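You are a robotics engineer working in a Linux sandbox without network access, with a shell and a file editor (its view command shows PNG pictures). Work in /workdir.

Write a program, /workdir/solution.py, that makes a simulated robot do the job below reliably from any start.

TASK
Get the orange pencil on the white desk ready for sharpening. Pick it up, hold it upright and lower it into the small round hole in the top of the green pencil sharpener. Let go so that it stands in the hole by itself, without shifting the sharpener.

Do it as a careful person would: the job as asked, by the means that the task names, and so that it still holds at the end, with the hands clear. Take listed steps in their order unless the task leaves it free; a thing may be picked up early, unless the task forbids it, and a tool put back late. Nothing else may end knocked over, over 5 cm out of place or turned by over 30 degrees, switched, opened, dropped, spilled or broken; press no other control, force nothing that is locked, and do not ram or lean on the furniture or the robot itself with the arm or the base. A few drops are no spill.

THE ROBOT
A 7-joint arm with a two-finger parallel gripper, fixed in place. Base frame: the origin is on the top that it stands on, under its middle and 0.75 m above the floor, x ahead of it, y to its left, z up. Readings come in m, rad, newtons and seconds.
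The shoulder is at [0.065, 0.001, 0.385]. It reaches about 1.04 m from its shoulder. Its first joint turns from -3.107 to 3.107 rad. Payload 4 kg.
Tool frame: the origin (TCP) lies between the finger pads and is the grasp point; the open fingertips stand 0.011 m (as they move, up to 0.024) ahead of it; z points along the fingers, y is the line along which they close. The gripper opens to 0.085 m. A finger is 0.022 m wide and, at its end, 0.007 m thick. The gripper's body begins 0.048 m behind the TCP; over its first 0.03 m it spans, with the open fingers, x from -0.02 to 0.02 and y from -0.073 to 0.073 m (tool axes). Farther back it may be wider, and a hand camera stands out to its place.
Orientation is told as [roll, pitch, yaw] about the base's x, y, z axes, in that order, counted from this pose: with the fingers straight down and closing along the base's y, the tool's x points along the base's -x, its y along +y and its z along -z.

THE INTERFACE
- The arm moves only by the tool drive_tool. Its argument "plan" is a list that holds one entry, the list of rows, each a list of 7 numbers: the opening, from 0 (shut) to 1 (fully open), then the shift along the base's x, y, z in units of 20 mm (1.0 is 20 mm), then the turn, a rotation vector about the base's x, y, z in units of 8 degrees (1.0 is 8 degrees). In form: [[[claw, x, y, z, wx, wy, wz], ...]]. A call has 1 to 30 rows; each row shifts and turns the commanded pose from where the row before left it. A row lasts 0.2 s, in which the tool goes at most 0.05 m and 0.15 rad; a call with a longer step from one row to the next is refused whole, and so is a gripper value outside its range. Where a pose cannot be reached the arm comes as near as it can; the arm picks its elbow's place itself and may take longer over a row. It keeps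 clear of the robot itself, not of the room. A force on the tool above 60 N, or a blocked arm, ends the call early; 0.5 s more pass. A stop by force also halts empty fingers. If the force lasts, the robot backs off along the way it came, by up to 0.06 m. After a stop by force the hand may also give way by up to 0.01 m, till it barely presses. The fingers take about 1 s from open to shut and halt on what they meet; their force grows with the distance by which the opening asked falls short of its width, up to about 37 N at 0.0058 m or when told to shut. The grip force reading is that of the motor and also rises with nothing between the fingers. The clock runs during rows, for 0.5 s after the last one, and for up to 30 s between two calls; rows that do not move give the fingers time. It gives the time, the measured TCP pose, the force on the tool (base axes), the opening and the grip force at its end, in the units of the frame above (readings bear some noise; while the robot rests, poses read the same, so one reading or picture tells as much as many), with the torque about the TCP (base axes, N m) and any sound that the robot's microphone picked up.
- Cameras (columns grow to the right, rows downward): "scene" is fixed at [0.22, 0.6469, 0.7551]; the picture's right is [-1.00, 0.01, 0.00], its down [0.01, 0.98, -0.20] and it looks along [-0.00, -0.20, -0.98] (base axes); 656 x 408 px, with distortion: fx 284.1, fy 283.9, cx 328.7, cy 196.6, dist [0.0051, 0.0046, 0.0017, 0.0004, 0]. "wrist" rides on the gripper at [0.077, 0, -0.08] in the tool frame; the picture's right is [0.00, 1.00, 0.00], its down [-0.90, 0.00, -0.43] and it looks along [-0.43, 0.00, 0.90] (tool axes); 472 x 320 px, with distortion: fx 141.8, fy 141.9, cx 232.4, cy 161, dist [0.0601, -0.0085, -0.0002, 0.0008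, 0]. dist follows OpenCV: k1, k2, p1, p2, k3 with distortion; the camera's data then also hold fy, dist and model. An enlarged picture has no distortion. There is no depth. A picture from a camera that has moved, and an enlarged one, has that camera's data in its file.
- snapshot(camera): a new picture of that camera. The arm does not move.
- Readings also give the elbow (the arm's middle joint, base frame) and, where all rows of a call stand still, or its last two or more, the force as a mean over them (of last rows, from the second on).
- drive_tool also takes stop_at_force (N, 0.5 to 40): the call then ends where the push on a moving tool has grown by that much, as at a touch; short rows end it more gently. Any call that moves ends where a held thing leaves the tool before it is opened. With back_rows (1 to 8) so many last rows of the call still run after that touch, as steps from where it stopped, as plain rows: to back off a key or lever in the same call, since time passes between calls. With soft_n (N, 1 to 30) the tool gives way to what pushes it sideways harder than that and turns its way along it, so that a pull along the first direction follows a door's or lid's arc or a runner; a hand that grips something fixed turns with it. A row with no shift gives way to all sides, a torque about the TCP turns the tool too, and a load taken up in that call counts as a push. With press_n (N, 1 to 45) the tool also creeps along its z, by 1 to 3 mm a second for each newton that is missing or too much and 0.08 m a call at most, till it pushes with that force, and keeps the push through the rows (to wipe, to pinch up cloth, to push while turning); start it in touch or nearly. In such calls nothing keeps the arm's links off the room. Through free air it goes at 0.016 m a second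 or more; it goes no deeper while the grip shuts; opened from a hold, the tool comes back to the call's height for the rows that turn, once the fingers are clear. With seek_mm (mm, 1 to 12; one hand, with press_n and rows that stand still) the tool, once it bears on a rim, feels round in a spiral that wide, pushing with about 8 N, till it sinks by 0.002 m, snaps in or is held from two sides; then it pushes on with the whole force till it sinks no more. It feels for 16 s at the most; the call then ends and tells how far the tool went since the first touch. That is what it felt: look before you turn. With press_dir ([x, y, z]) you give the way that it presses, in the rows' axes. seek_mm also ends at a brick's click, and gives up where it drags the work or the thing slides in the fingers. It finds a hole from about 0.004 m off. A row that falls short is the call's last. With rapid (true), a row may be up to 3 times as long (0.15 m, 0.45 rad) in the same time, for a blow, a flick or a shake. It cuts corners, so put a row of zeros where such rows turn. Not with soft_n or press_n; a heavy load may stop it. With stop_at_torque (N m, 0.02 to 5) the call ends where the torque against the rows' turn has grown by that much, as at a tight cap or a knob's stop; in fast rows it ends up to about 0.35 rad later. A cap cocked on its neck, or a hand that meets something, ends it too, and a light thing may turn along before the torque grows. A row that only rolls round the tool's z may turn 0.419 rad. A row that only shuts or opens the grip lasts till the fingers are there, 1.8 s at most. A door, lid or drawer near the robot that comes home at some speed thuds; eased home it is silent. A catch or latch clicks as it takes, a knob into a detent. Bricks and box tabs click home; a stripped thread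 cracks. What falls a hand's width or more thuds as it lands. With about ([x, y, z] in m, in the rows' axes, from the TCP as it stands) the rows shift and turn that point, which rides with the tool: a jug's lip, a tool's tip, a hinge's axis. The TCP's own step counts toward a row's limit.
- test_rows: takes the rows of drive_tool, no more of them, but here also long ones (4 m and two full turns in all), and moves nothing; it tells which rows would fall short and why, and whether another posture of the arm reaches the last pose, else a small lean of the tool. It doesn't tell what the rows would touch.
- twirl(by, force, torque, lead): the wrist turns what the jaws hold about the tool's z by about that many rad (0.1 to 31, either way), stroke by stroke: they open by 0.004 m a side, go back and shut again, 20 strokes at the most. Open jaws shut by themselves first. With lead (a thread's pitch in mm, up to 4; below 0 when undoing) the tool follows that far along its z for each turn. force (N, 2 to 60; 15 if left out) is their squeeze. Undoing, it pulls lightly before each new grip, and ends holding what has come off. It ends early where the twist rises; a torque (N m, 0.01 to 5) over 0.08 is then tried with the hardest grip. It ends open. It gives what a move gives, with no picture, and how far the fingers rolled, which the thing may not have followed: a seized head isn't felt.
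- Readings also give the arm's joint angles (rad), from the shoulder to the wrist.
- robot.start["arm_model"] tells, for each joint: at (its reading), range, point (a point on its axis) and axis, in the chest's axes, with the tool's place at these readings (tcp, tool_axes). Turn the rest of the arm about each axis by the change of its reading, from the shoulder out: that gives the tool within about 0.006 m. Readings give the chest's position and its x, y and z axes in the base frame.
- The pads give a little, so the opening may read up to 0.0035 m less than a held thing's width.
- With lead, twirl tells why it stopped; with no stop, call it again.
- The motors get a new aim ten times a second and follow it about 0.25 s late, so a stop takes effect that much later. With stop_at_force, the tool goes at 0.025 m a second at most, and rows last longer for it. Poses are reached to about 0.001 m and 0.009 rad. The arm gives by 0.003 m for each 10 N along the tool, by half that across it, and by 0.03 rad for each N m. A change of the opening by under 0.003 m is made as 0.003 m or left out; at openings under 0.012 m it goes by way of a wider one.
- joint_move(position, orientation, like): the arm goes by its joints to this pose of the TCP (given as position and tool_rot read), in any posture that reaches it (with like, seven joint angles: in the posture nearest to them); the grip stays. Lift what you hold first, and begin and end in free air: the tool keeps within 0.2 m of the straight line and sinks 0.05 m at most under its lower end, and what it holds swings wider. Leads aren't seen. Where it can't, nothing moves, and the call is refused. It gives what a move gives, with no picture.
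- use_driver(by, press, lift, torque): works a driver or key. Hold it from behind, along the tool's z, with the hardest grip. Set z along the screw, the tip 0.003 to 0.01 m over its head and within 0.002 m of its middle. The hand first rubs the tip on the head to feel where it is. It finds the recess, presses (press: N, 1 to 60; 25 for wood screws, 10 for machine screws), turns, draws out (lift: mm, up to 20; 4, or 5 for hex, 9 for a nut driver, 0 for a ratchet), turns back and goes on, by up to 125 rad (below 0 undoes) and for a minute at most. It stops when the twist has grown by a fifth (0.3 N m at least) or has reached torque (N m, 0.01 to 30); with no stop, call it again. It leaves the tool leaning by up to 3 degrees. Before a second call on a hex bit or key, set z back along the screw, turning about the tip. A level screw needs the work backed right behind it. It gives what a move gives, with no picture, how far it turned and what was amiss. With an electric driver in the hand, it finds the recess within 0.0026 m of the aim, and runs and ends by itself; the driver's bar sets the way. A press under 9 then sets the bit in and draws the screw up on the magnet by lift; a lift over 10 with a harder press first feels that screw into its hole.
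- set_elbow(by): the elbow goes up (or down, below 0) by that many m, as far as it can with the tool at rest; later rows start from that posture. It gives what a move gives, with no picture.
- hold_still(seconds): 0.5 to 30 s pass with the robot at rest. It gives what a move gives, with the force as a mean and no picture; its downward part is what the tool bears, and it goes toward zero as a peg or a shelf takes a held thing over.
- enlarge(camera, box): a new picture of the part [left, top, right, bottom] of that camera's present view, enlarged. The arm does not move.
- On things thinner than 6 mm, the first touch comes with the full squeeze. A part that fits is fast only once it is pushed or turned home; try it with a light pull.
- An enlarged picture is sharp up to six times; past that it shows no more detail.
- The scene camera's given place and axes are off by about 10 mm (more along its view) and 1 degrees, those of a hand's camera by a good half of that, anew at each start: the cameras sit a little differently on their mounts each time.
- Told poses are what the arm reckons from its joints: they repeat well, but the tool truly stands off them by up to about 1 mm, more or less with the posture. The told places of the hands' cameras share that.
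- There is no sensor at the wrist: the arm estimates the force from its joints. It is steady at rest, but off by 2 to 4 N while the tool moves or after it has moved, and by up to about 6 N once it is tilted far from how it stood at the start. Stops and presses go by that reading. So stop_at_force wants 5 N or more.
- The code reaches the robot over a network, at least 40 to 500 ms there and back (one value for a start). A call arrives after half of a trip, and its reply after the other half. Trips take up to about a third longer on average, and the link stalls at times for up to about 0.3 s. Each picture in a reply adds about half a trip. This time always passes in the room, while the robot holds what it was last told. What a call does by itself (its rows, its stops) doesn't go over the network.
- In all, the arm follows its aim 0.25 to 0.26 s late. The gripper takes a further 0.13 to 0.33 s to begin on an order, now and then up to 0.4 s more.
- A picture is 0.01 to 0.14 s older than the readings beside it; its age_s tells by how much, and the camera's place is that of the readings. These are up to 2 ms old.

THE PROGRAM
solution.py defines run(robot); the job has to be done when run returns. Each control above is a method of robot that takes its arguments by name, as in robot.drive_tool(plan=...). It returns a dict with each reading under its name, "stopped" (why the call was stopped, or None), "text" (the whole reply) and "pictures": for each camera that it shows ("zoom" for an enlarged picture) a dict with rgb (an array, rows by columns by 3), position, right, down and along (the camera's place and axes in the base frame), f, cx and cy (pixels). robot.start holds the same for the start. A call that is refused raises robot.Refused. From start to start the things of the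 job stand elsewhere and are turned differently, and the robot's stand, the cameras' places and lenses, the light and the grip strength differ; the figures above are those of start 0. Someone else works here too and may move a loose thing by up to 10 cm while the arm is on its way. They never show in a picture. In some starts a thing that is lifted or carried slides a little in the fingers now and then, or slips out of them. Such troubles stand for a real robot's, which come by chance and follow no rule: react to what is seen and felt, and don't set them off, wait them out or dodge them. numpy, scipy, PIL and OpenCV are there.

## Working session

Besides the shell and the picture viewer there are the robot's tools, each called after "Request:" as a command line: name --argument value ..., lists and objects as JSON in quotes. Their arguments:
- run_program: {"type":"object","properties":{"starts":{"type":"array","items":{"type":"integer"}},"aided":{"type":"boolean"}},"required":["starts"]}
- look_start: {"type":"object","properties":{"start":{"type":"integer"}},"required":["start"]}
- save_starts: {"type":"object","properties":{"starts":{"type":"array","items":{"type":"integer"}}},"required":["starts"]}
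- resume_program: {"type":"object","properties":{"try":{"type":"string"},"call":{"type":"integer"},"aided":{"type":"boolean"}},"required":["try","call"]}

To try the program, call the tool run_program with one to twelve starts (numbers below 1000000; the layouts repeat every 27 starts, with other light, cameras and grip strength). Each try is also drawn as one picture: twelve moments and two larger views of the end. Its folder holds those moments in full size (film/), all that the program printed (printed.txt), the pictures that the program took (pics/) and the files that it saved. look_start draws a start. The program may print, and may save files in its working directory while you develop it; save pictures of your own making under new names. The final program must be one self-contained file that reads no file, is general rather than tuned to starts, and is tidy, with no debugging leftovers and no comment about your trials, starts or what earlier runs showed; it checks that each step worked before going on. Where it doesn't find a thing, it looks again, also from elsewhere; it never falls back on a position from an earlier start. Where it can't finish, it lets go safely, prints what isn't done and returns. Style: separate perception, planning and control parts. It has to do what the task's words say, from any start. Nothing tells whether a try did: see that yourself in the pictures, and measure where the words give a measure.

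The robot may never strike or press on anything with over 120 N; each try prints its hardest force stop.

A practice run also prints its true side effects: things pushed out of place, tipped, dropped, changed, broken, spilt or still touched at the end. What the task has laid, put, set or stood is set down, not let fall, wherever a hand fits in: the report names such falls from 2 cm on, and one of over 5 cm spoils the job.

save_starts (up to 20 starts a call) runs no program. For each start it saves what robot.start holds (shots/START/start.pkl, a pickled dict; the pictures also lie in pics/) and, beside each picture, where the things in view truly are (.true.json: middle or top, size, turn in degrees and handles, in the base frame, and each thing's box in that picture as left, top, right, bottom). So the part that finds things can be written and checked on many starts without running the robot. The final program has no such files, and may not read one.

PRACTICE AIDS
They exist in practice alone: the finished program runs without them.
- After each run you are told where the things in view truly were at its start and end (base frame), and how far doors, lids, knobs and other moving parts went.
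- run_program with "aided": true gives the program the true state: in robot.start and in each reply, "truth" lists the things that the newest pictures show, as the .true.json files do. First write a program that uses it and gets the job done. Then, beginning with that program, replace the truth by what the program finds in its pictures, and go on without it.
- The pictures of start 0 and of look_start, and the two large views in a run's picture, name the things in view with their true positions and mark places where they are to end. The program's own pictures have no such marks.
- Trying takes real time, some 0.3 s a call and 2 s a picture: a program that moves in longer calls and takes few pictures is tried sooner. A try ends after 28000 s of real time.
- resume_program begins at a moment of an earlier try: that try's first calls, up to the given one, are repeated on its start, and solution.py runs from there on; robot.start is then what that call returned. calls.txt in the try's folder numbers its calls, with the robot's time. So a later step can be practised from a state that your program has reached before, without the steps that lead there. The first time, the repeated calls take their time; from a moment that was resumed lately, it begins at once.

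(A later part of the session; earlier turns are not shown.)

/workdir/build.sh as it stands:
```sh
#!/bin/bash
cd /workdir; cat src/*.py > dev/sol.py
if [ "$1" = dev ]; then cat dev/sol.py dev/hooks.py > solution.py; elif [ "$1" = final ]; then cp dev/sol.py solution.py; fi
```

Request:
run_program --starts '[7,9,10]' --aided true

```text
start 7: the program ran to its end; ended at 118 s after 85 calls; force stops 0; side effects: none; picture: runs/005_start7/film.png
truly, at the start (base frame, m): pencil middle [0.367, 0.421, 0.004], turned -19.0 degrees; sharpener hole top [0.194, 0.336, 0.085], turned 45.0 degrees; sharpener crank middle [0.153, 0.294, 0.122], turned to 0.0 degrees (shut 0.0, open 360.0); pencil sharpener middle [0.194, 0.336, 0.063], turned -135.0 degrees; shavings drawer middle [0.169, 0.362, 0.028], slid to 0.0 (shut 0.0, open 0.052); eraser middle [0.283, 0.566, 0.006], turned -115.0 degrees; banded card bundle middle [0.453, 0.525, 0.025], turned -143.0 degrees; banded card bundle middle [0.477, 0.493, 0.025], turned -143.0 degrees
truly, at the end (base frame, m): pencil middle [0.2, 0.329, 0.17], turned 127.0 degrees; sharpener hole top [0.194, 0.336, 0.085], turned 45.0 degrees; sharpener crank middle [0.153, 0.294, 0.122], turned to -1.4 degrees (shut 0.0, open 360.0); pencil sharpener middle [0.194, 0.336, 0.063], turned -135.0 degrees; shavings drawer middle [0.169, 0.362, 0.028], slid to 0.0 (shut 0.0, open 0.052); eraser middle [0.283, 0.566, 0.006], turned -115.0 degrees
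truly, parts that move: sharpener crank turns from 0 (shut) to 360 (open) degrees: 0 at the start, -1.4 to 0 on the way, -1.4 at the end; shavings drawer slides from 0 (shut) to 52 (open) mm: 0 at the start, 0 to 0 on the way, 0 at the end; desk left drawer slides from 0 (shut) to 320 (open) mm: 0 at the start, 0 to 0 on the way, 0 at the end
.18, 1.8, 1.01, 1.67, 0.04] model [1.8, 1.54, 0.13]  
* fit_pencil traces [32, 26]
* refine_held held tip [59.4 -1.  28. ] mid [-25.8   0.2  16. ] back [-990.1   13.4 -139.7] | base tip [193.7 335.9 138.1] mid [193.3 336.2 224.1] back [  -5.1    3.8 1000. ] | tip-mouth [ 0.7  0.3 13.6] TRUE [0.196, 0.335, 0.229] yaw 138.0 tilt 89 z [0.143, 0.315]
  #77 ['insert'] rows 10 t 103.5 p [174.4 339.1 183.6] F [-4.8, -0.1, 5.3] w 0.0065/40 q [1.88, 1.21, -0.18, 1.79, 1.02, 1.65, 0.02] model [1.78, 1.52, 0.12]  
  #78 ['insert'] rows 9 t 106.3 p [174.  338.8 168.9] F [-6.2, 0.7, 4.2] w 0.0065/40 q [1.89, 1.25, -0.18, 1.77, 1.02, 1.64, 0.01] model [1.76, 1.51, 0.1]  
  #79 ['insert'] rows 11 t 109.3 p [173.2 339.6 149.1] F [-6.9, 0.7, 4.3] w 0.0065/40 q [1.89, 1.29, -0.17, 1.74, 1.03, 1.63, -0.01] model [1.73, 1.5, 0.09]  
  #80 ['insert'] rows 1 t 111.1 p [173.2 339.5 149.1] F [-6.7, 0.0, 3.7] w 0.0299/0 q [1.89, 1.29, -0.17, 1.74, 1.03, 1.62, -0.01] model [1.73, 1.5, 0.08]  
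  #81 ['insert'] rows 1 t 112.8 p [173.7 340.  149.6] F [-6.6, 1.8, 5.4] w 0.0595/0 q [1.89, 1.29, -0.17, 1.74, 1.03, 1.62, -0.01] model [1.73, 1.51, 0.08]  
  #82 ['insert'] rows 5 t 114.6 p [139.4 345.7 159.1] F [-4.8, 1.9, 4.4] w 0.0601/0 q [1.88, 1.3, -0.29, 1.68, 1.02, 1.75, -0.02] model [1.67, 1.56, 0.13]  
* stands_in_hole FalseTRUE [0.2, 0.329, 0.17] yaw 127.0 tilt 82 z [0.085, 0.256]
False
  #85 [] rows 9 t 118.1 p [139.2 345.7 299. ] F [-6.6, 1.4, 2.6] w 0.0601/0 q [1.91, 0.96, -0.24, 1.8, 0.95, 1.82, 0.17] model [1.79, 1.69, 0.29]  
........................................................................................................................
........................................................................................................................
........................................................................................................................
........................................................................................................................
........................................................................................................................
........................................................................................................................
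........................................................................................................................
........................................................................................................................

start 9: the program ran to its end; ended at 71 s after 66 calls; force stops 0; side effects: none; picture: runs/005_start9/film.png
truly, at the start (base frame, m): pencil middle [0.324, 0.682, 0.004], turned 140.0 degrees; sharpener hole top [0.23, 0.371, 0.085], turned 45.0 degrees; sharpener crank middle [0.188, 0.33, 0.122], turned to 0.0 degrees (shut 0.0, open 360.0); pencil sharpener middle [0.23, 0.371, 0.063], turned -135.0 degrees; shavings drawer middle [0.204, 0.397, 0.028], slid to 0.0 (shut 0.0, open 0.052)
truly, at the end (base frame, m): pencil middle [0.23, 0.36, 0.17], turned 94.0 degrees; sharpener crank middle [0.188, 0.33, 0.122], turned to 0.0 degrees (shut 0.0, open 360.0); pencil sharpener middle [0.23, 0.371, 0.063], turned -135.0 degrees; shavings drawer middle [0.204, 0.397, 0.028], slid to -0.0 (shut 0.0, open 0.052); eraser middle [0.318, 0.601, 0.006], turned -115.0 degrees
truly, parts that move: sharpener crank turns from 0 (shut) to 360 (open) degrees: 0 at the start, 0 to 0 on the way, 0 at the end; shavings drawer slides from 0 (shut) to 52 (open) mm: 0 at the start, 0 to 0 on the way, -0 at the end; desk left drawer slides from 0 (shut) to 320 (open) mm: 0 at the start, 0 to 0 on the way, 0 at the end
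, 1.7, 1.5] w 0.0068/44 q [1.89, 1.2, 0.1, 1.51, 0.85, 1.66, 0.41] model [1.51, 1.73, 0.35]  
* fit_pencil traces [34]
* refine_held held tip [77.8  1.8 32.4] mid [-7.5  0.5 21.8] back [-992.3  -15.1 -123. ] | base tip [229.9 372.5 134.6] mid [229.8 372.7 220.6] back [  -1.     1.6 1000. ] | tip-mouth [ 0.1 -0.2 10.9] TRUE [0.229, 0.373, 0.223] yaw -100.0 tilt 90 z [0.137, 0.309]
  #58 ['insert'] rows 9 t 59.1 p [208.8 381.4 201.1] F [-1.7, 1.1, 1.4] w 0.0068/44 q [1.88, 1.23, 0.1, 1.5, 0.84, 1.65, 0.39] model [1.49, 1.72, 0.34]  
  #59 ['insert'] rows 9 t 61.5 p [208.9 381.2 186.9] F [-0.9, 0.1, 0.2] w 0.0068/45 q [1.88, 1.25, 0.1, 1.5, 0.85, 1.63, 0.38] model [1.49, 1.69, 0.33]  
  #60 ['insert'] rows 12 t 64.5 p [209.2 381.5 167.3] F [0.3, 1.1, 0.5] w 0.0068/44 q [1.88, 1.3, 0.1, 1.46, 0.84, 1.63, 0.36] model [1.45, 1.7, 0.31]  
  #61 ['insert'] rows 1 t 65.9 p [209.2 381.5 167.3] F [0.1, 1.0, 0.7] w 0.0300/0 q [1.88, 1.3, 0.1, 1.46, 0.84, 1.63, 0.36] model [1.45, 1.69, 0.31]  
  #62 ['insert'] rows 1 t 67.2 p [209.2 381.5 167.3] F [0.0, 1.1, 0.8] w 0.0600/0 q [1.88, 1.3, 0.1, 1.46, 0.84, 1.63, 0.36] model [1.45, 1.69, 0.31]  
  #63 ['insert'] rows 5 t 68.8 p [177.2 395.1 177. ] F [0.2, 0.8, 0.4] w 0.0600/0 q [1.89, 1.3, 0.03, 1.38, 0.84, 1.74, 0.37] model [1.38, 1.76, 0.35]  
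* stands_in_hole TrueTRUE [0.23, 0.36, 0.17] yaw 94.0 tilt 82 z [0.084, 0.255]
True
  #66 [] rows 9 t 71.4 p [177.2 395.5 317.3] F [-0.5, 2.2, 0.5] w 0.0600/0 q [1.91, 1.01, 0.06, 1.49, 0.87, 1.84, 0.52] model [1.48, 1.88, 0.49]  
........................................................................................................................
........................................................................................................................
........................................................................................................................
........................................................................................................................
........................................................................................................................
........................................................................................................................
........................................................................................................................
........................................................................................................................

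start 10: the program ran to its end; ended at 100 s after 83 calls; force stops 0; side effects: none; picture: runs/005_start10/film.png
truly, at the start (base frame, m): pencil middle [0.319, 0.661, 0.004], turned 136.0 degrees; sharpener hole top [0.194, 0.336, 0.085], turned 45.0 degrees; sharpener crank middle [0.153, 0.294, 0.122], turned to 0.0 degrees (shut 0.0, open 360.0); pencil sharpener middle [0.194, 0.336, 0.063], turned -135.0 degrees; shavings drawer middle [0.169, 0.362, 0.028], slid to 0.0 (shut 0.0, open 0.052); banded card bundle middle [0.501, 0.461, 0.025], turned -143.0 degrees; banded card bundle middle [0.525, 0.429, 0.025], turned -143.0 degrees; banded card bundle middle [0.477, 0.493, 0.025], turned -143.0 degrees; card tray middle [0.502, 0.46, 0.025], turned -143.0 degrees; banded card bundle middle [0.453, 0.525, 0.025], turned -143.0 degrees; eraser middle [0.283, 0.566, 0.006], turned -115.0 degrees
truly, at the end (base frame, m): pencil middle [0.195, 0.346, 0.17], turned -96.0 degrees; sharpener hole top [0.194, 0.336, 0.085], turned 45.0 degrees; sharpener crank middle [0.153, 0.294, 0.122], turned to -0.0 degrees (shut 0.0, open 360.0); pencil sharpener middle [0.194, 0.336, 0.063], turned -135.0 degrees; shavings drawer middle [0.169, 0.362, 0.028], slid to 0.0 (shut 0.0, open 0.052); eraser middle [0.283, 0.566, 0.006], turned -115.0 degrees; banded card bundle middle [0.477, 0.493, 0.025], turned -143.0 degrees; banded card bundle middle [0.501, 0.461, 0.025], turned -143.0 degrees; banded card bundle middle [0.453, 0.525, 0.025], turned -143.0 degrees; banded card bundle middle [0.525, 0.429, 0.025], turned -143.0 degrees; card tray middle [0.502, 0.46, 0.025], turned -143.0 degrees
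truly, parts that move: sharpener crank turns from 0 (shut) to 360 (open) degrees: 0 at the start, 0 to 0 on the way, -0 at the end; shavings drawer slides from 0 (shut) to 52 (open) mm: 0 at the start, 0 to 0 on the way, 0 at the end
0.89, 1.6, -0.22] model [1.77, 1.53, -0.28]  
* fit_pencil traces [12, 20]
* refine_held held tip [75.6 -1.9 44.8] mid [-7.4 -0.2 22.6] back [-966.    20.2 -257.8] | base tip [194.1 336.9 136.9] mid [194.3 336.8 222.9] back [   2.4   -1.5 1000. ] | tip-mouth [-0.2 -0.2 11.5] TRUE [0.195, 0.337, 0.227] yaw -111.0 tilt 90 z [0.14, 0.313]
  #75 ['insert'] rows 9 t 87.0 p [215.9 326.7 206.3] F [2.0, -0.5, -3.8] w 0.0067/42 q [0.51, 1.08, 0.12, 1.75, -0.9, 1.59, -0.2] model [1.76, 1.51, -0.26]  
  #76 ['insert'] rows 9 t 89.5 p [215.2 326.4 191.9] F [2.1, -2.1, -3.5] w 0.0067/41 q [0.5, 1.1, 0.11, 1.75, -0.9, 1.56, -0.19] model [1.76, 1.49, -0.24]  
  #77 ['insert'] rows 11 t 92.4 p [214.8 326.1 172. ] F [3.3, -0.1, -2.4] w 0.0067/42 q [0.51, 1.15, 0.12, 1.73, -0.91, 1.55, -0.16] model [1.73, 1.47, -0.23]  
  #78 ['insert'] rows 1 t 93.9 p [214.9 326.4 172.3] F [3.2, -1.2, -2.1] w 0.0299/0 q [0.51, 1.16, 0.12, 1.73, -0.91, 1.56, -0.16] model [1.73, 1.48, -0.22]  
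  #79 ['insert'] rows 1 t 95.4 p [214.9 326.3 172.3] F [3.2, -1.4, -2.1] w 0.0600/0 q [0.51, 1.16, 0.12, 1.73, -0.91, 1.56, -0.16] model [1.73, 1.48, -0.22]  
  #80 ['insert'] rows 5 t 97.1 p [246.3 311.  182.4] F [1.1, -1.2, -2.6] w 0.0600/0 q [0.46, 1.15, 0.14, 1.65, -0.86, 1.63, -0.2] model [1.65, 1.55, -0.27]  
* stands_in_hole FalseTRUE [0.195, 0.346, 0.17] yaw -96.0 tilt 99 z [0.085, 0.256]
False
  #83 [] rows 9 t 100.2 p [246.7 311.2 322.2] F [-0.4, -0.4, -2.9] w 0.0600/0 q [0.47, 0.85, 0.15, 1.71, -0.85, 1.79, -0.38] model [1.71, 1.71, -0.45]  
........................................................................................................................
........................................................................................................................
........................................................................................................................
........................................................................................................................
........................................................................................................................
........................................................................................................................
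........................................................................................................................
........................................................................................................................
```

```bash
cd /workdir
grep -h '^\*' runs/005_start7/printed.txt | cut -c1-250; echo; grep -h '^\*' runs/005_start9/printed.txt | cut -c1-250; echo; grep -h -E '^\*|pick|approach' runs/005_start10/printed.txt | cut -c1-250
```

```text
* calibrate_hand_camera miss 0.42
* calibrate mount [-5.5 -1.5 -1.  -2.5  1.1 -1.2] mouth [193.1 335.1 125.3]
* find_pencil tip [451.4 388.4   3.7] mid [370.1 416.3   3.7] back [-945.6  325.3    0. ]TRUE [0.367, 0.421, 0.004] yaw -19.0 tilt 0 z [0.0, 0.008]
* plan_grasp st 0.090 lean 15 w 0.028 off 0.000 gap 0.0295
* plan_grasp st 0.090 lean 15 w 0.028 off 0.000 gap 0.0254
* plan_grasp st 0.070 lean 7 w 0.040 off -0.012 gap 0.0070
* approach tip [356.7 380.    3.7] mid [275.5 408.4   3.7] back [-944.1  329.5    0. ]TRUE [0.271, 0.41, 0.004] yaw -19.0 tilt 0 z [0.0, 0.008]
* pick held tip [55.7  0.5 29. ] mid [-29.7   0.4  19. ] back [-993.2   -1.3 -116.7] | base tip [357.4 392.8  33.9] mid [276.  420.7  33.9] back [-946.1  324.     0. ] | tip-mouth [164.2  57.7 -91.4] TRUE [0.275, 0.422, 0.034] yaw -19.0 tilt 22 z [0.
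* plan_side az-45 124 scene az-45 68
* refine_mouth mouth [193.  335.6 124.5] scene True [ 1.4  4.3 24.3  6.8 14.6 19. ]
* fit_pencil traces [27, 25]
* refine_held held tip [60.8 -0.5 28.2] mid [-24.4   0.2  16.6] back [-990.7    8.3 -135.5] | base tip [193.8 330.9 152. ] mid [192.3 332.  238. ] back [-17.   12.9 999.8] | tip-mouth [ 0.8 -4.7 27.5] TRUE [0.195, 0.332, 0.245] yaw -147.0 tilt 90 z [
* fit_pencil traces [32, 26]
* refine_held held tip [59.4 -1.  28. ] mid [-25.8   0.2  16. ] back [-990.1   13.4 -139.7] | base tip [193.7 335.9 138.1] mid [193.3 336.2 224.1] back [  -5.1    3.8 1000. ] | tip-mouth [ 0.7  0.3 13.6] TRUE [0.196, 0.335, 0.229] yaw 138.0 tilt 89 z
* stands_in_hole FalseTRUE [0.2, 0.329, 0.17] yaw 127.0 tilt 82 z [0.085, 0.256]

* calibrate_hand_camera miss 0.43
* calibrate mount [ 4.4 -1.7  5.8  2.4  3.4  1.2] mouth [230.3 371.8 125.5]
* find_pencil tip [256.4 740.5   3.7] mid [322.  684.9   3.7] back [ 762.9 -646.5    0. ]TRUE [0.324, 0.682, 0.004] yaw 140.0 tilt 0 z [0.0, 0.008]
* plan_grasp st 0.090 lean 7 w 0.040 off -0.012 gap 0.0102
* approach tip [255.4 740.2   3.7] mid [321.1 684.7   3.7] back [ 763.7 -645.5    0. ]TRUE [0.324, 0.682, 0.004] yaw 140.0 tilt 0 z [0.0, 0.008]
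* pick held tip [78.3  1.8 32.5] mid [-7.   0.3 21.9] back [-992.2  -16.9 -123.6] | base tip [249.1 731.7  33.3] mid [314.  675.2  33.3] back [ 754.  -656.9    0. ] | tip-mouth [ 18.9 359.9 -92.2] TRUE [0.316, 0.673, 0.034] yaw 139.0 tilt 15 z [0.029
* plan_side az-45 111 scene az-45 78
* refine_mouth mouth [229.8 372.8 123.6] scene False [0. 0. 0. 0. 0. 0.]
* fit_pencil traces [32]
* refine_held held tip [77.9  1.4 32.4] mid [-7.5  0.1 21.8] back [-992.3  -15.2 -123.3] | base tip [228.6 372.4 158.3] mid [228.5 372.6 244.3] back [  -1.2    1.9 1000. ] | tip-mouth [-1.2 -0.4 34.6] TRUE [0.228, 0.373, 0.246] yaw -97.0 tilt 90 z [0
* fit_pencil traces [34]
* refine_held held tip [77.8  1.8 32.4] mid [-7.5  0.5 21.8] back [-992.3  -15.1 -123. ] | base tip [229.9 372.5 134.6] mid [229.8 372.7 220.6] back [  -1.     1.6 1000. ] | tip-mouth [ 0.1 -0.2 10.9] TRUE [0.229, 0.373, 0.223] yaw -100.0 tilt 90 z [
* stands_in_hole TrueTRUE [0.23, 0.36, 0.17] yaw 94.0 tilt 82 z [0.084, 0.255]

* calibrate_hand_camera miss 0.38
* calibrate mount [ 4.1  1.4  3.4 -3.1 -0.3 -0.1] mouth [194.  336.6 125.4]
* find_pencil tip [253.6 723.8   3.7] mid [315.9 664.5   3.7] back [ 724.6 -689.2    0. ]TRUE [0.319, 0.661, 0.004] yaw 136.0 tilt 0 z [0.0, 0.008]
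* plan_grasp st 0.090 lean 15 w 0.085 off -0.035 gap 0.0121
  #32 ['approach'] rows 10 t 35.9 p [287.9 641.9 114.9] F [1.3, -0.1, -0.5] w 0.0853/0 q [1.08, 1.13, -0.09, 0.96, -0.21, 0.99, 1.37] model [0.95, 1.0, 1.41]  
  #33 ['approach'] rows 1 t 36.8 p [288.2 642.4 115.3] F [1.7, -0.2, -0.8] w 0.0853/0 q [1.08, 1.13, -0.09, 0.96, -0.21, 0.99, 1.37] model [0.95, 1.0, 1.41]  
  #36 ['approach'] rows 1 t 38.3 p [288.5 642.5 115.4] F [1.7, -0.1, -0.8] w 0.0853/0 q [1.08, 1.13, -0.09, 0.96, -0.21, 0.99, 1.37] model [0.95, 1.0, 1.41]  
  #37 ['approach'] rows 4 t 39.8 p [287.8 642.7  75.6] F [0.6, 0.2, -0.3] w 0.0853/0 q [1.08, 1.19, -0.1, 0.96, -0.2, 0.93, 1.39] model [0.95, 0.94, 1.43]  
  #38 ['approach'] rows 10 t 42.5 p [287.4 643.   30.3] F [1.3, -0.3, 1.2] w 0.0853/0 q [1.07, 1.26, -0.11, 0.95, -0.2, 0.87, 1.4] model [0.94, 0.89, 1.45]  
  #41 ['approach'] rows 5 t 44.8 p [288.3 643.   18.4] F [0.3, -1.3, -0.9] w 0.0853/0 q [1.08, 1.28, -0.1, 0.94, -0.19, 0.86, 1.4] model [0.93, 0.88, 1.45]  
  #42 ['approach'] rows 4 t 46.3 p [289.  643.4  14.5] F [0.4, 0.6, -1.7] w 0.0853/0 q [1.07, 1.29, -0.11, 0.93, -0.2, 0.86, 1.41] model [0.92, 0.87, 1.46]  
* approach tip [253.1 724.6   3.7] mid [315.2 665.2   3.7] back [ 722.7 -691.1    0. ]TRUE [0.319, 0.661, 0.004] yaw 136.0 tilt 0 z [0.0, 0.008]
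  #43 ['pick'] rows 2 t 47.4 p [289.  643.2  15.6] F [0.6, 1.0, -2.0] w 0.0853/0 q [1.07, 1.29, -0.11, 0.93, -0.2, 0.86, 1.41] model [0.92, 0.88, 1.46]  
  #44 ['pick'] rows 1 t 48.8 p [288.4 642.5  15.6] F [-1.1, 1.4, -1.5] w 0.0812/0 q [1.08, 1.29, -0.1, 0.93, -0.19, 0.86, 1.4] model [0.93, 0.87, 1.45]  
  #45 ['pick'] rows 2 t 49.9 p [289.9 642.6  17.8] F [-1.4, 0.4, -1.1] w 0.0812/0 q [1.07, 1.28, -0.11, 0.95, -0.2, 0.84, 1.41] model [0.94, 0.86, 1.47]  
  #46 ['pick'] rows 1 t 51.0 p [289.8 642.5  17.7] F [-1.4, 0.6, -1.2] w 0.0763/0 q [1.07, 1.28, -0.11, 0.95, -0.2, 0.84, 1.41] model [0.94, 0.86, 1.47]  
  #47 ['pick'] rows 2 t 52.2 p [289.1 641.6  18.9] F [-1.0, 0.2, -0.8] w 0.0763/0 q [1.07, 1.28, -0.11, 0.94, -0.2, 0.86, 1.41] model [0.93, 0.88, 1.46]  
  #48 ['pick'] rows 1 t 53.5 p [289.2 641.9  19.8] F [0.3, 0.0, -0.3] w 0.0713/0 q [1.07, 1.28, -0.1, 0.94, -0.19, 0.86, 1.4] model [0.93, 0.88, 1.45]  
  #49 ['pick'] rows 2 t 54.6 p [289.8 641.6  20.4] F [-0.4, 0.9, -1.6] w 0.0713/0 q [1.07, 1.28, -0.11, 0.94, -0.19, 0.86, 1.41] model [0.94, 0.87, 1.46]  
  #50 ['pick'] rows 1 t 55.9 p [289.9 641.8  19.9] F [-0.9, 1.6, -0.6] w 0.0653/0 q [1.07, 1.28, -0.11, 0.94, -0.19, 0.86, 1.41] model [0.93, 0.87, 1.46]  
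  #51 ['pick'] rows 2 t 57.0 p [290.8 641.2  23.1] F [-1.1, 1.8, -1.8] w 0.0653/0 q [1.06, 1.27, -0.11, 0.94, -0.19, 0.86, 1.41] model [0.94, 0.88, 1.46]  
  #52 ['pick'] rows 1 t 58.3 p [290.7 641.1  22.8] F [-1.0, 1.8, -1.8] w 0.0583/0 q [1.06, 1.27, -0.11, 0.94, -0.19, 0.86, 1.41] model [0.94, 0.88, 1.46]  
  #53 ['pick'] rows 2 t 59.4 p [290.7 641.3  24.2] F [-2.2, 1.5, -2.7] w 0.0583/0 q [1.07, 1.27, -0.11, 0.94, -0.19, 0.86, 1.4] model [0.93, 0.88, 1.45]  
  #54 ['pick'] rows 1 t 60.7 p [290.7 641.3  23.9] F [-1.3, 1.3, -2.9] w 0.0505/0 q [1.07, 1.27, -0.11, 0.94, -0.19, 0.87, 1.4] model [0.93, 0.88, 1.46]  
  #55 ['pick'] rows 2 t 61.8 p [290.3 640.6  26.2] F [-0.1, 0.7, -1.3] w 0.0505/0 q [1.06, 1.26, -0.11, 0.95, -0.19, 0.86, 1.41] model [0.94, 0.88, 1.46]  
  #56 ['pick'] rows 1 t 63.1 p [290.2 640.5  25.2] F [-0.4, 0.6, -1.1] w 0.0403/0 q [1.06, 1.27, -0.11, 0.95, -0.19, 0.86, 1.41] model [0.94, 0.88, 1.46]  
  #57 ['pick'] rows 2 t 64.2 p [291.3 640.5  26.9] F [0.7, 0.7, -1.6] w 0.0403/0 q [1.07, 1.26, -0.11, 0.95, -0.19, 0.87, 1.4] model [0.94, 0.88, 1.45]  
  #58 ['pick'] rows 1 t 65.5 p [291.3 640.5  26.9] F [0.5, 0.8, -1.7] w 0.0293/0 q [1.07, 1.26, -0.11, 0.95, -0.19, 0.87, 1.4] model [0.94, 0.88, 1.45]  
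  #59 ['pick'] rows 1 t 67.0 p [291.3 640.5  26.9] F [0.4, 0.8, -1.7] w 0.0067/42 q [1.07, 1.26, -0.11, 0.95, -0.19, 0.87, 1.4] model [0.94, 0.88, 1.45]  
  #62 ['pick'] rows 5 t 69.3 p [291.3 640.3  57.6] F [0.3, 1.2, -2.5] w 0.0067/43 q [1.07, 1.21, -0.11, 0.96, -0.18, 0.9, 1.38] model [0.95, 0.92, 1.44]  
* pick held tip [76.1 -0.3 44. ] mid [-7.   1.2 22.1] back [-967.    17.6 -254.1] | base tip [229.8 698.7  34.4] mid [293.  640.3  34.4] back [ 734.8 -678.3    0. ] | tip-mouth [ 35.8 362.  -91. ] TRUE [0.296, 0.637, 0.034] yaw 137.0 tilt 94 z [0.03,
* plan_side az-45 -71 scene az-45 34
* refine_mouth mouth [194.2 337.1 125.5] scene True [-1.5  6.2  2.7 -9.5 -1.6  1.6]
* fit_pencil traces [15, 26]
* refine_held held tip [75.6 -2.2 44.9] mid [-7.5 -0.2 23. ] back [-966.8   22.9 -254.6] | base tip [192.4 341.  157.8] mid [192.3 340.8 243.8] back [  -1.8   -2.4 1000. ] | tip-mouth [-1.8  3.9 32.3] TRUE [0.193, 0.34, 0.247] yaw -112.0 tilt 90 z [0
* fit_pencil traces [12, 20]
* refine_held held tip [75.6 -1.9 44.8] mid [-7.4 -0.2 22.6] back [-966.    20.2 -257.8] | base tip [194.1 336.9 136.9] mid [194.3 336.8 222.9] back [   2.4   -1.5 1000. ] | tip-mouth [-0.2 -0.2 11.5] TRUE [0.195, 0.337, 0.227] yaw -111.0 tilt 90 z [
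* stands_in_hole FalseTRUE [0.195, 0.346, 0.17] yaw -96.0 tilt 99 z [0.085, 0.256]
```

View /workdir/runs/005_start10/film.png

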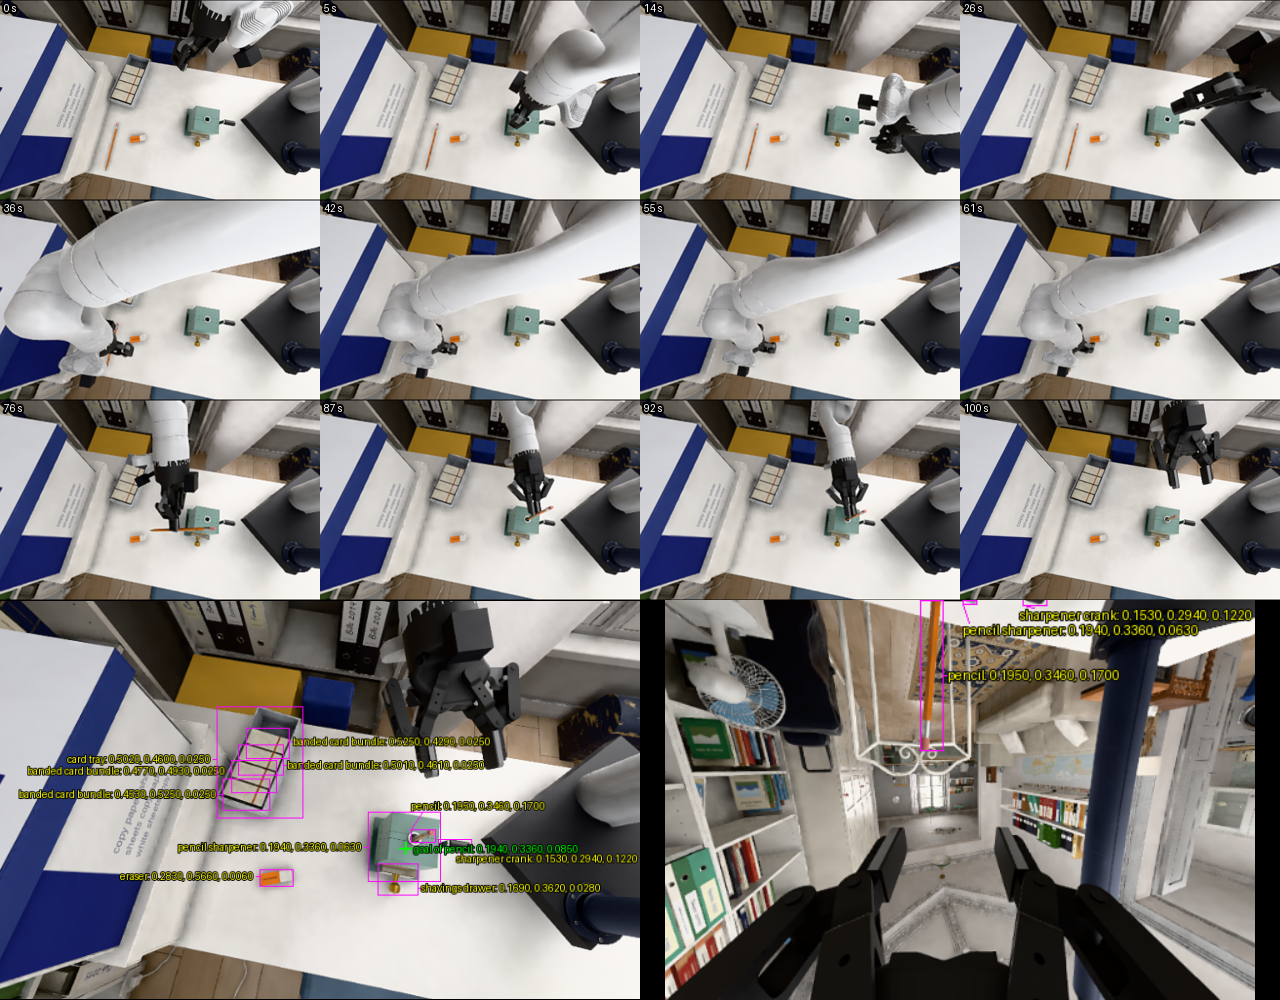

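```bash
cd /workdir && cat build.sh && wc -l src/* && cat src/10_base.py src/20_view.py src/30_ring.py
```

```text
#!/bin/bash
cd /workdir; cat src/*.py > dev/sol.py
if [ "$1" = dev ]; then cat dev/sol.py dev/hooks.py > solution.py; elif [ "$1" = final ]; then cp dev/sol.py solution.py; fi
  120 src/10_base.py
   94 src/20_view.py
   95 src/30_ring.py
  168 src/40_pencil.py
   50 src/50_stereo.py
  213 src/60_plan.py
  357 src/70_control.py
 1097 total
"""Stand the orange pencil, point down, in the hole of the green sharpener.

Perception finds the sharpener's ring, the pencil and the things around them, and corrects the
cameras' mounts. Planning chooses a grasp, a side to insert from and the routes between them.
Control carries the steps out and checks each one before the next.
"""
from functools import cached_property
from itertools import product
from typing import NamedTuple

import cv2
import numpy as np
from scipy import ndimage
from scipy.optimize import least_squares
from scipy.spatial import KDTree
from scipy.spatial.transform import Rotation

# Sizes of the things, in m. The desk top is the plane z = 0.
PENCIL_LENGTH = 0.172
PENCIL_RADIUS = 0.0037
PAINT_FROM, PAINT_TO = 0.015, 0.149      # the painted barrel, measured from the point
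RUBBER_FROM = 0.162
SHARPENER_HEIGHT = 0.125
SHARPENER_TOP = 0.085                    # side of its top face
RING_RADII = (0.0115, 0.0105)            # the metal ring round the hole, at its foot and its top
RING_HEIGHT = 0.003
HOLE_DEPTH = 0.040

# The hand, in the tool frame.
MAX_OPENING = 0.085
HAND_CAMERA = np.array([0.077, 0.0, -0.08])

UP = np.array([0.0, 0.0, 1.0])


class Trouble(Exception):
    """A step did not work."""


# ------------------------------------------------------------------------------------------------
# Geometry
# ------------------------------------------------------------------------------------------------

def unit(v):
    return v / np.linalg.norm(v, axis=-1, keepdims=True)


def level(v):
    """The horizontal part of a vector."""
    return v * np.array([1.0, 1.0, 0.0])


def turn(rotvec):
    return Rotation.from_rotvec(rotvec).as_matrix()


def turn_between(a, b):
    """The rotation vector, in base axes, that takes orientation a to orientation b."""
    return Rotation.from_matrix(b @ a.T).as_rotvec()


def angle(a, b):
    return np.arctan2(np.linalg.norm(np.cross(a, b)), a @ b)


def swing(a, b):
    """The shortest rotation vector that takes direction a to direction b."""
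    axis = np.cross(a, b)
    return axis / max(np.linalg.norm(axis), 1e-12) * angle(a, b)


def axes(z, x):
    """The orientation with this z axis whose x axis lies nearest to x."""
    z = unit(z)
    x = unit(x - z * (x @ z))
    return np.column_stack([x, np.cross(z, x), z])


class Pose(NamedTuple):
    p: np.ndarray
    R: np.ndarray

    @classmethod
    def of(cls, reading):
        rpy = Rotation.from_euler("xyz", reading["tool_rot"]).as_matrix()
        return cls(np.array(reading["position"], float), rpy @ np.diag([-1.0, 1.0, -1.0]))

    def to_base(self, points):
        return points @ self.R.T + self.p

    def to_tool(self, points):
        return (points - self.p) @ self.R

    def shifted(self, by):
        return Pose(self.p + by, self.R)


class Pencil(NamedTuple):
    """A pencil's point, and the direction from there to its rubber end."""
    tip: np.ndarray
    back: np.ndarray

    def at(self, distance):
        return self.tip + np.multiply.outer(distance, self.back)

    @property
    def middle(self):
        return self.at(PENCIL_LENGTH / 2)

    def in_base(self, pose):
        return Pencil(pose.to_base(self.tip), pose.R @ self.back)

    def in_tool(self, pose):
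        return Pencil(pose.to_tool(self.tip), self.back @ pose.R)

    def gap_to(self, other):
        ends = np.array([0.0, PENCIL_LENGTH])
        return np.linalg.norm(self.at(ends) - other.at(ends), axis=1).max()


# ------------------------------------------------------------------------------------------------
# Perception: cameras and colours
# ------------------------------------------------------------------------------------------------

class View:
    """A picture and its camera. `mount` corrects the camera's told place (first three numbers)
    and axes (last three, a rotation vector), both in the camera's own frame; `gains` take the
    colour cast out."""

    def __init__(self, picture, mount=np.zeros(6), gains=np.ones(3)):
        self.picture = picture
        self.gains = gains
        self.size = np.array(picture["rgb"].shape[1::-1])
        told = np.column_stack([picture["right"], picture["down"], picture["along"]])
        self.pose = Pose(np.asarray(picture["position"]) + told @ mount[:3], told @ turn(mount[3:]))
        self.focal = np.array([picture["f"], picture.get("fy", picture["f"])])
        self.centre = np.array([picture["cx"], picture["cy"]])
        self.dist = np.asarray(picture.get("dist", np.zeros(5)), float)

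    @cached_property
    def rgb(self):
        return (self.picture["rgb"] * self.gains).astype(np.float32)

    def _distort(self, xy):
        k1, k2, p1, p2, k3 = self.dist
        x, y = xy[..., 0], xy[..., 1]
        r2 = np.minimum(x * x + y * y, 5.0)
        gain = 1 + r2 * (k1 + r2 * (k2 + r2 * k3))
        return np.stack([x * gain + 2 * p1 * x * y + p2 * (r2 + 2 * x * x),
                         y * gain + 2 * p2 * x * y + p1 * (r2 + 2 * y * y)], axis=-1)

    def project(self, points):
        q = self.pose.to_tool(points)
        xy = np.clip(q[..., :2] / np.maximum(q[..., 2:], 1e-6), -20, 20)
        return self._distort(xy) * self.focal + self.centre

    def rays(self, pixels):
        seen = (np.asarray(pixels, float) - self.centre) / self.focal
        xy = seen
        for _ in range(8 if self.dist.any() else 0):
            xy = xy + seen - self._distort(xy)
        return unit(np.concatenate([xy, np.ones_like(xy[..., :1])], axis=-1) @ self.pose.R.T)

    def on_plane(self, pixels, height):
        rays = self.rays(pixels)
        return self.pose.p + rays * (height - self.pose.p[2]) / np.minimum(rays[..., 2:], -1e-3)

    def shows(self, points, border=0):
        pixels = self.project(points)
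        return np.all((pixels >= border) & (pixels <= self.size - 1 - border), axis=-1)

    def pixel_size(self, point):
        """How many metres one pixel spans at that point."""
        return self.pose.to_tool(point)[2] / self.focal[0]

    def colours(self, points):
        """The colours at a two-dimensional array of base-frame points."""
        return cv2.remap(self.rgb, self.project(points).astype(np.float32), None,
                         cv2.INTER_LINEAR, borderMode=cv2.BORDER_REPLICATE)


def white_gains(picture):
    """Channel gains that make the pale parts of a picture neutral."""
    pixels = picture["rgb"].reshape(-1, 3).astype(float)
    pixels = pixels[pixels.max(axis=1) < 250]
    darkest = pixels.min(axis=1)
    white = np.median(pixels[darkest >= np.percentile(darkest, 80)], axis=0)
    return white.mean() / white


def greenness(rgb):
    return (rgb[..., 1] - rgb[..., 0]) / (rgb[..., 1] + rgb[..., 0] + 12)


def orangeness(rgb):
    return (rgb[..., 0] - rgb[..., 2]) / (rgb[..., 0] + rgb[..., 2] + 40)


def level_grid(centre, half, step):
    """A horizontal square of points round `centre`; rows follow y and columns x."""
    line = np.arange(-half, half + step / 2, step)
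    x, y = np.meshgrid(line, line)
    return centre + np.stack([x, y, np.zeros_like(x)], axis=-1)


def crossing(profile, threshold):
    """The fractional index where a profile first sinks below the threshold, or NaN."""
    below = np.flatnonzero(profile < threshold)
    if len(below) == 0 or below[0] == 0:
        return np.nan
    k = below[0]
    return k - (threshold - profile[k]) / (profile[k - 1] - profile[k])


# ------------------------------------------------------------------------------------------------
# Perception: the sharpener
# ------------------------------------------------------------------------------------------------

def spot_rings(view):
    """Rough places of grey rings on green tops at the sharpener's height, likeliest first."""
    rgb = cv2.GaussianBlur(view.rgb, (0, 0), 1.0)
    green = (greenness(rgb) > 0.05) & (rgb[..., 2] < 1.2 * rgb[..., 1]) & (rgb[..., 1] > 35)
    count, _, stats, middles = cv2.connectedComponentsWithStats(green.astype(np.uint8))
    found = []
    for k in range(1, count):
        place = view.on_plane(middles[k], SHARPENER_HEIGHT)
        area = stats[k, cv2.CC_STAT_AREA] * view.pixel_size(place) ** 2
        steep = view.rays(middles[k])[2] < -0.55
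        if steep and area > 0.15 * SHARPENER_TOP ** 2 and np.linalg.norm(place) < 0.9:
            found.append(match_ring(view, place, 0.09))
    return [place for score, place in sorted(found, key=lambda item: -item[0]) if score > 0.25]


def match_ring(view, near, reach):
    """The most ring-like place within reach of `near`, after its score (1 is perfect)."""
    step, half = 0.001, 24
    grid = level_grid(level(near) + (SHARPENER_HEIGHT + RING_HEIGHT / 2) * UP, reach + half * step, step)
    green = greenness(view.colours(grid)) * view.shows(grid)
    radius = np.hypot(*np.mgrid[-half:half + 1, -half:half + 1]) * step

    def mean_between(image, inner, outer):
        band = ((radius >= inner) & (radius <= outer)).astype(np.float32)
        return cv2.filter2D(image, -1, band / band.sum())[half:-half, half:-half]

    typical = np.median(green[green > 0.05]) if np.any(green > 0.05) else 1.0
    green = np.clip(green / typical, 0, 1).astype(np.float32)
    around = mean_between(green, 0.016, 0.024)
    score = around - mean_between(green, 0.008, 0.0105) - 2 * np.maximum(0.85 - around, 0)
    row, col = np.unravel_index(np.argmax(score), score.shape)
    return score[row, col], level(grid[row + half, col + half]) + SHARPENER_HEIGHT * UP


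def measure_ring(view, near, reach=0.03):
    """The pixel of the hole's mouth, from the outline of its ring; None if no ring is there."""
    score, mouth = match_ring(view, near, reach)
    if score < 0.25:
        return None
    bearings = np.linspace(0, 2 * np.pi, 72, endpoint=False)
    outward = np.column_stack([np.cos(bearings), np.sin(bearings), np.zeros(72)])
    for span in (0.004, 0.0025):
        top_shift = view.on_plane(view.project(mouth + RING_HEIGHT * UP), SHARPENER_HEIGHT) - mouth
        by_top = outward @ top_shift + RING_RADII[1] > RING_RADII[0]
        outline = mouth + np.where(by_top[:, None], top_shift + RING_RADII[1] * outward,
                                   RING_RADII[0] * outward)
        offsets = np.linspace(span, -span, 51)
        green = greenness(view.colours(outline[:, None] + offsets[:, None] * outward[:, None]))
        green = ndimage.gaussian_filter(green, (0.6, 1.2), mode=("wrap", "nearest"))
        threshold = 0.6 * np.median(green[:, :8]) + 0.4 * np.median(green.min(axis=1))
        edges = np.interp([crossing(line, threshold) for line in green], np.arange(51), offsets)
        seen = np.isfinite(edges) & view.shows(outline, 3)
        if seen.sum() < 36:
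            return None
        design = np.column_stack([outward[seen, :2], np.ones(seen.sum())])
        fit = least_squares(lambda x: design @ x - 1000 * edges[seen], np.zeros(3),
                            loss="cauchy", f_scale=0.3)
        mouth = mouth + level(fit.x) / 1000
    if abs(fit.x[2]) > 2.0 or np.sum(np.abs(fit.fun) < 0.7) < 32:
        return None
    return view.project(mouth)


def calibrate_hand_camera(sightings, mouth):
    """The hand camera's mount and the hole's mouth that best explain (picture, pixel) sightings
    of the mouth from several poses, and the largest miss that remains, in m."""
    def misses(x):
        views = [View(picture, x[:6]) for picture, _ in sightings]
        return np.array([np.cross(view.rays(pixel), x[6:] - view.pose.p)
                         for view, (_, pixel) in zip(views, sightings)])

    def residuals(x):
        return np.r_[misses(x).ravel() / 0.0004, x[:3] / 0.005, x[3:6] / 0.009,
                     (x[8] - SHARPENER_HEIGHT) / 0.0006]

    x = least_squares(residuals, np.r_[np.zeros(6), mouth], x_scale=0.005).x
    return x[:6], x[6:], np.linalg.norm(misses(x), axis=1).max()


def calibrate_scene_camera(marks):
    """The scene camera's mount from (picture, pixel, true point, doubt in m) marks."""
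    def residuals(x):
        parts = [x[:3] / [0.008, 0.008, 0.016], x[3:] / 0.015]
        for picture, pixel, point, doubt in marks:
            view = View(picture, x)
            parts.append(np.cross(view.rays(pixel), point - view.pose.p) / doubt)
        return np.concatenate(parts)

    return least_squares(residuals, np.zeros(6), x_scale=0.01).x
```

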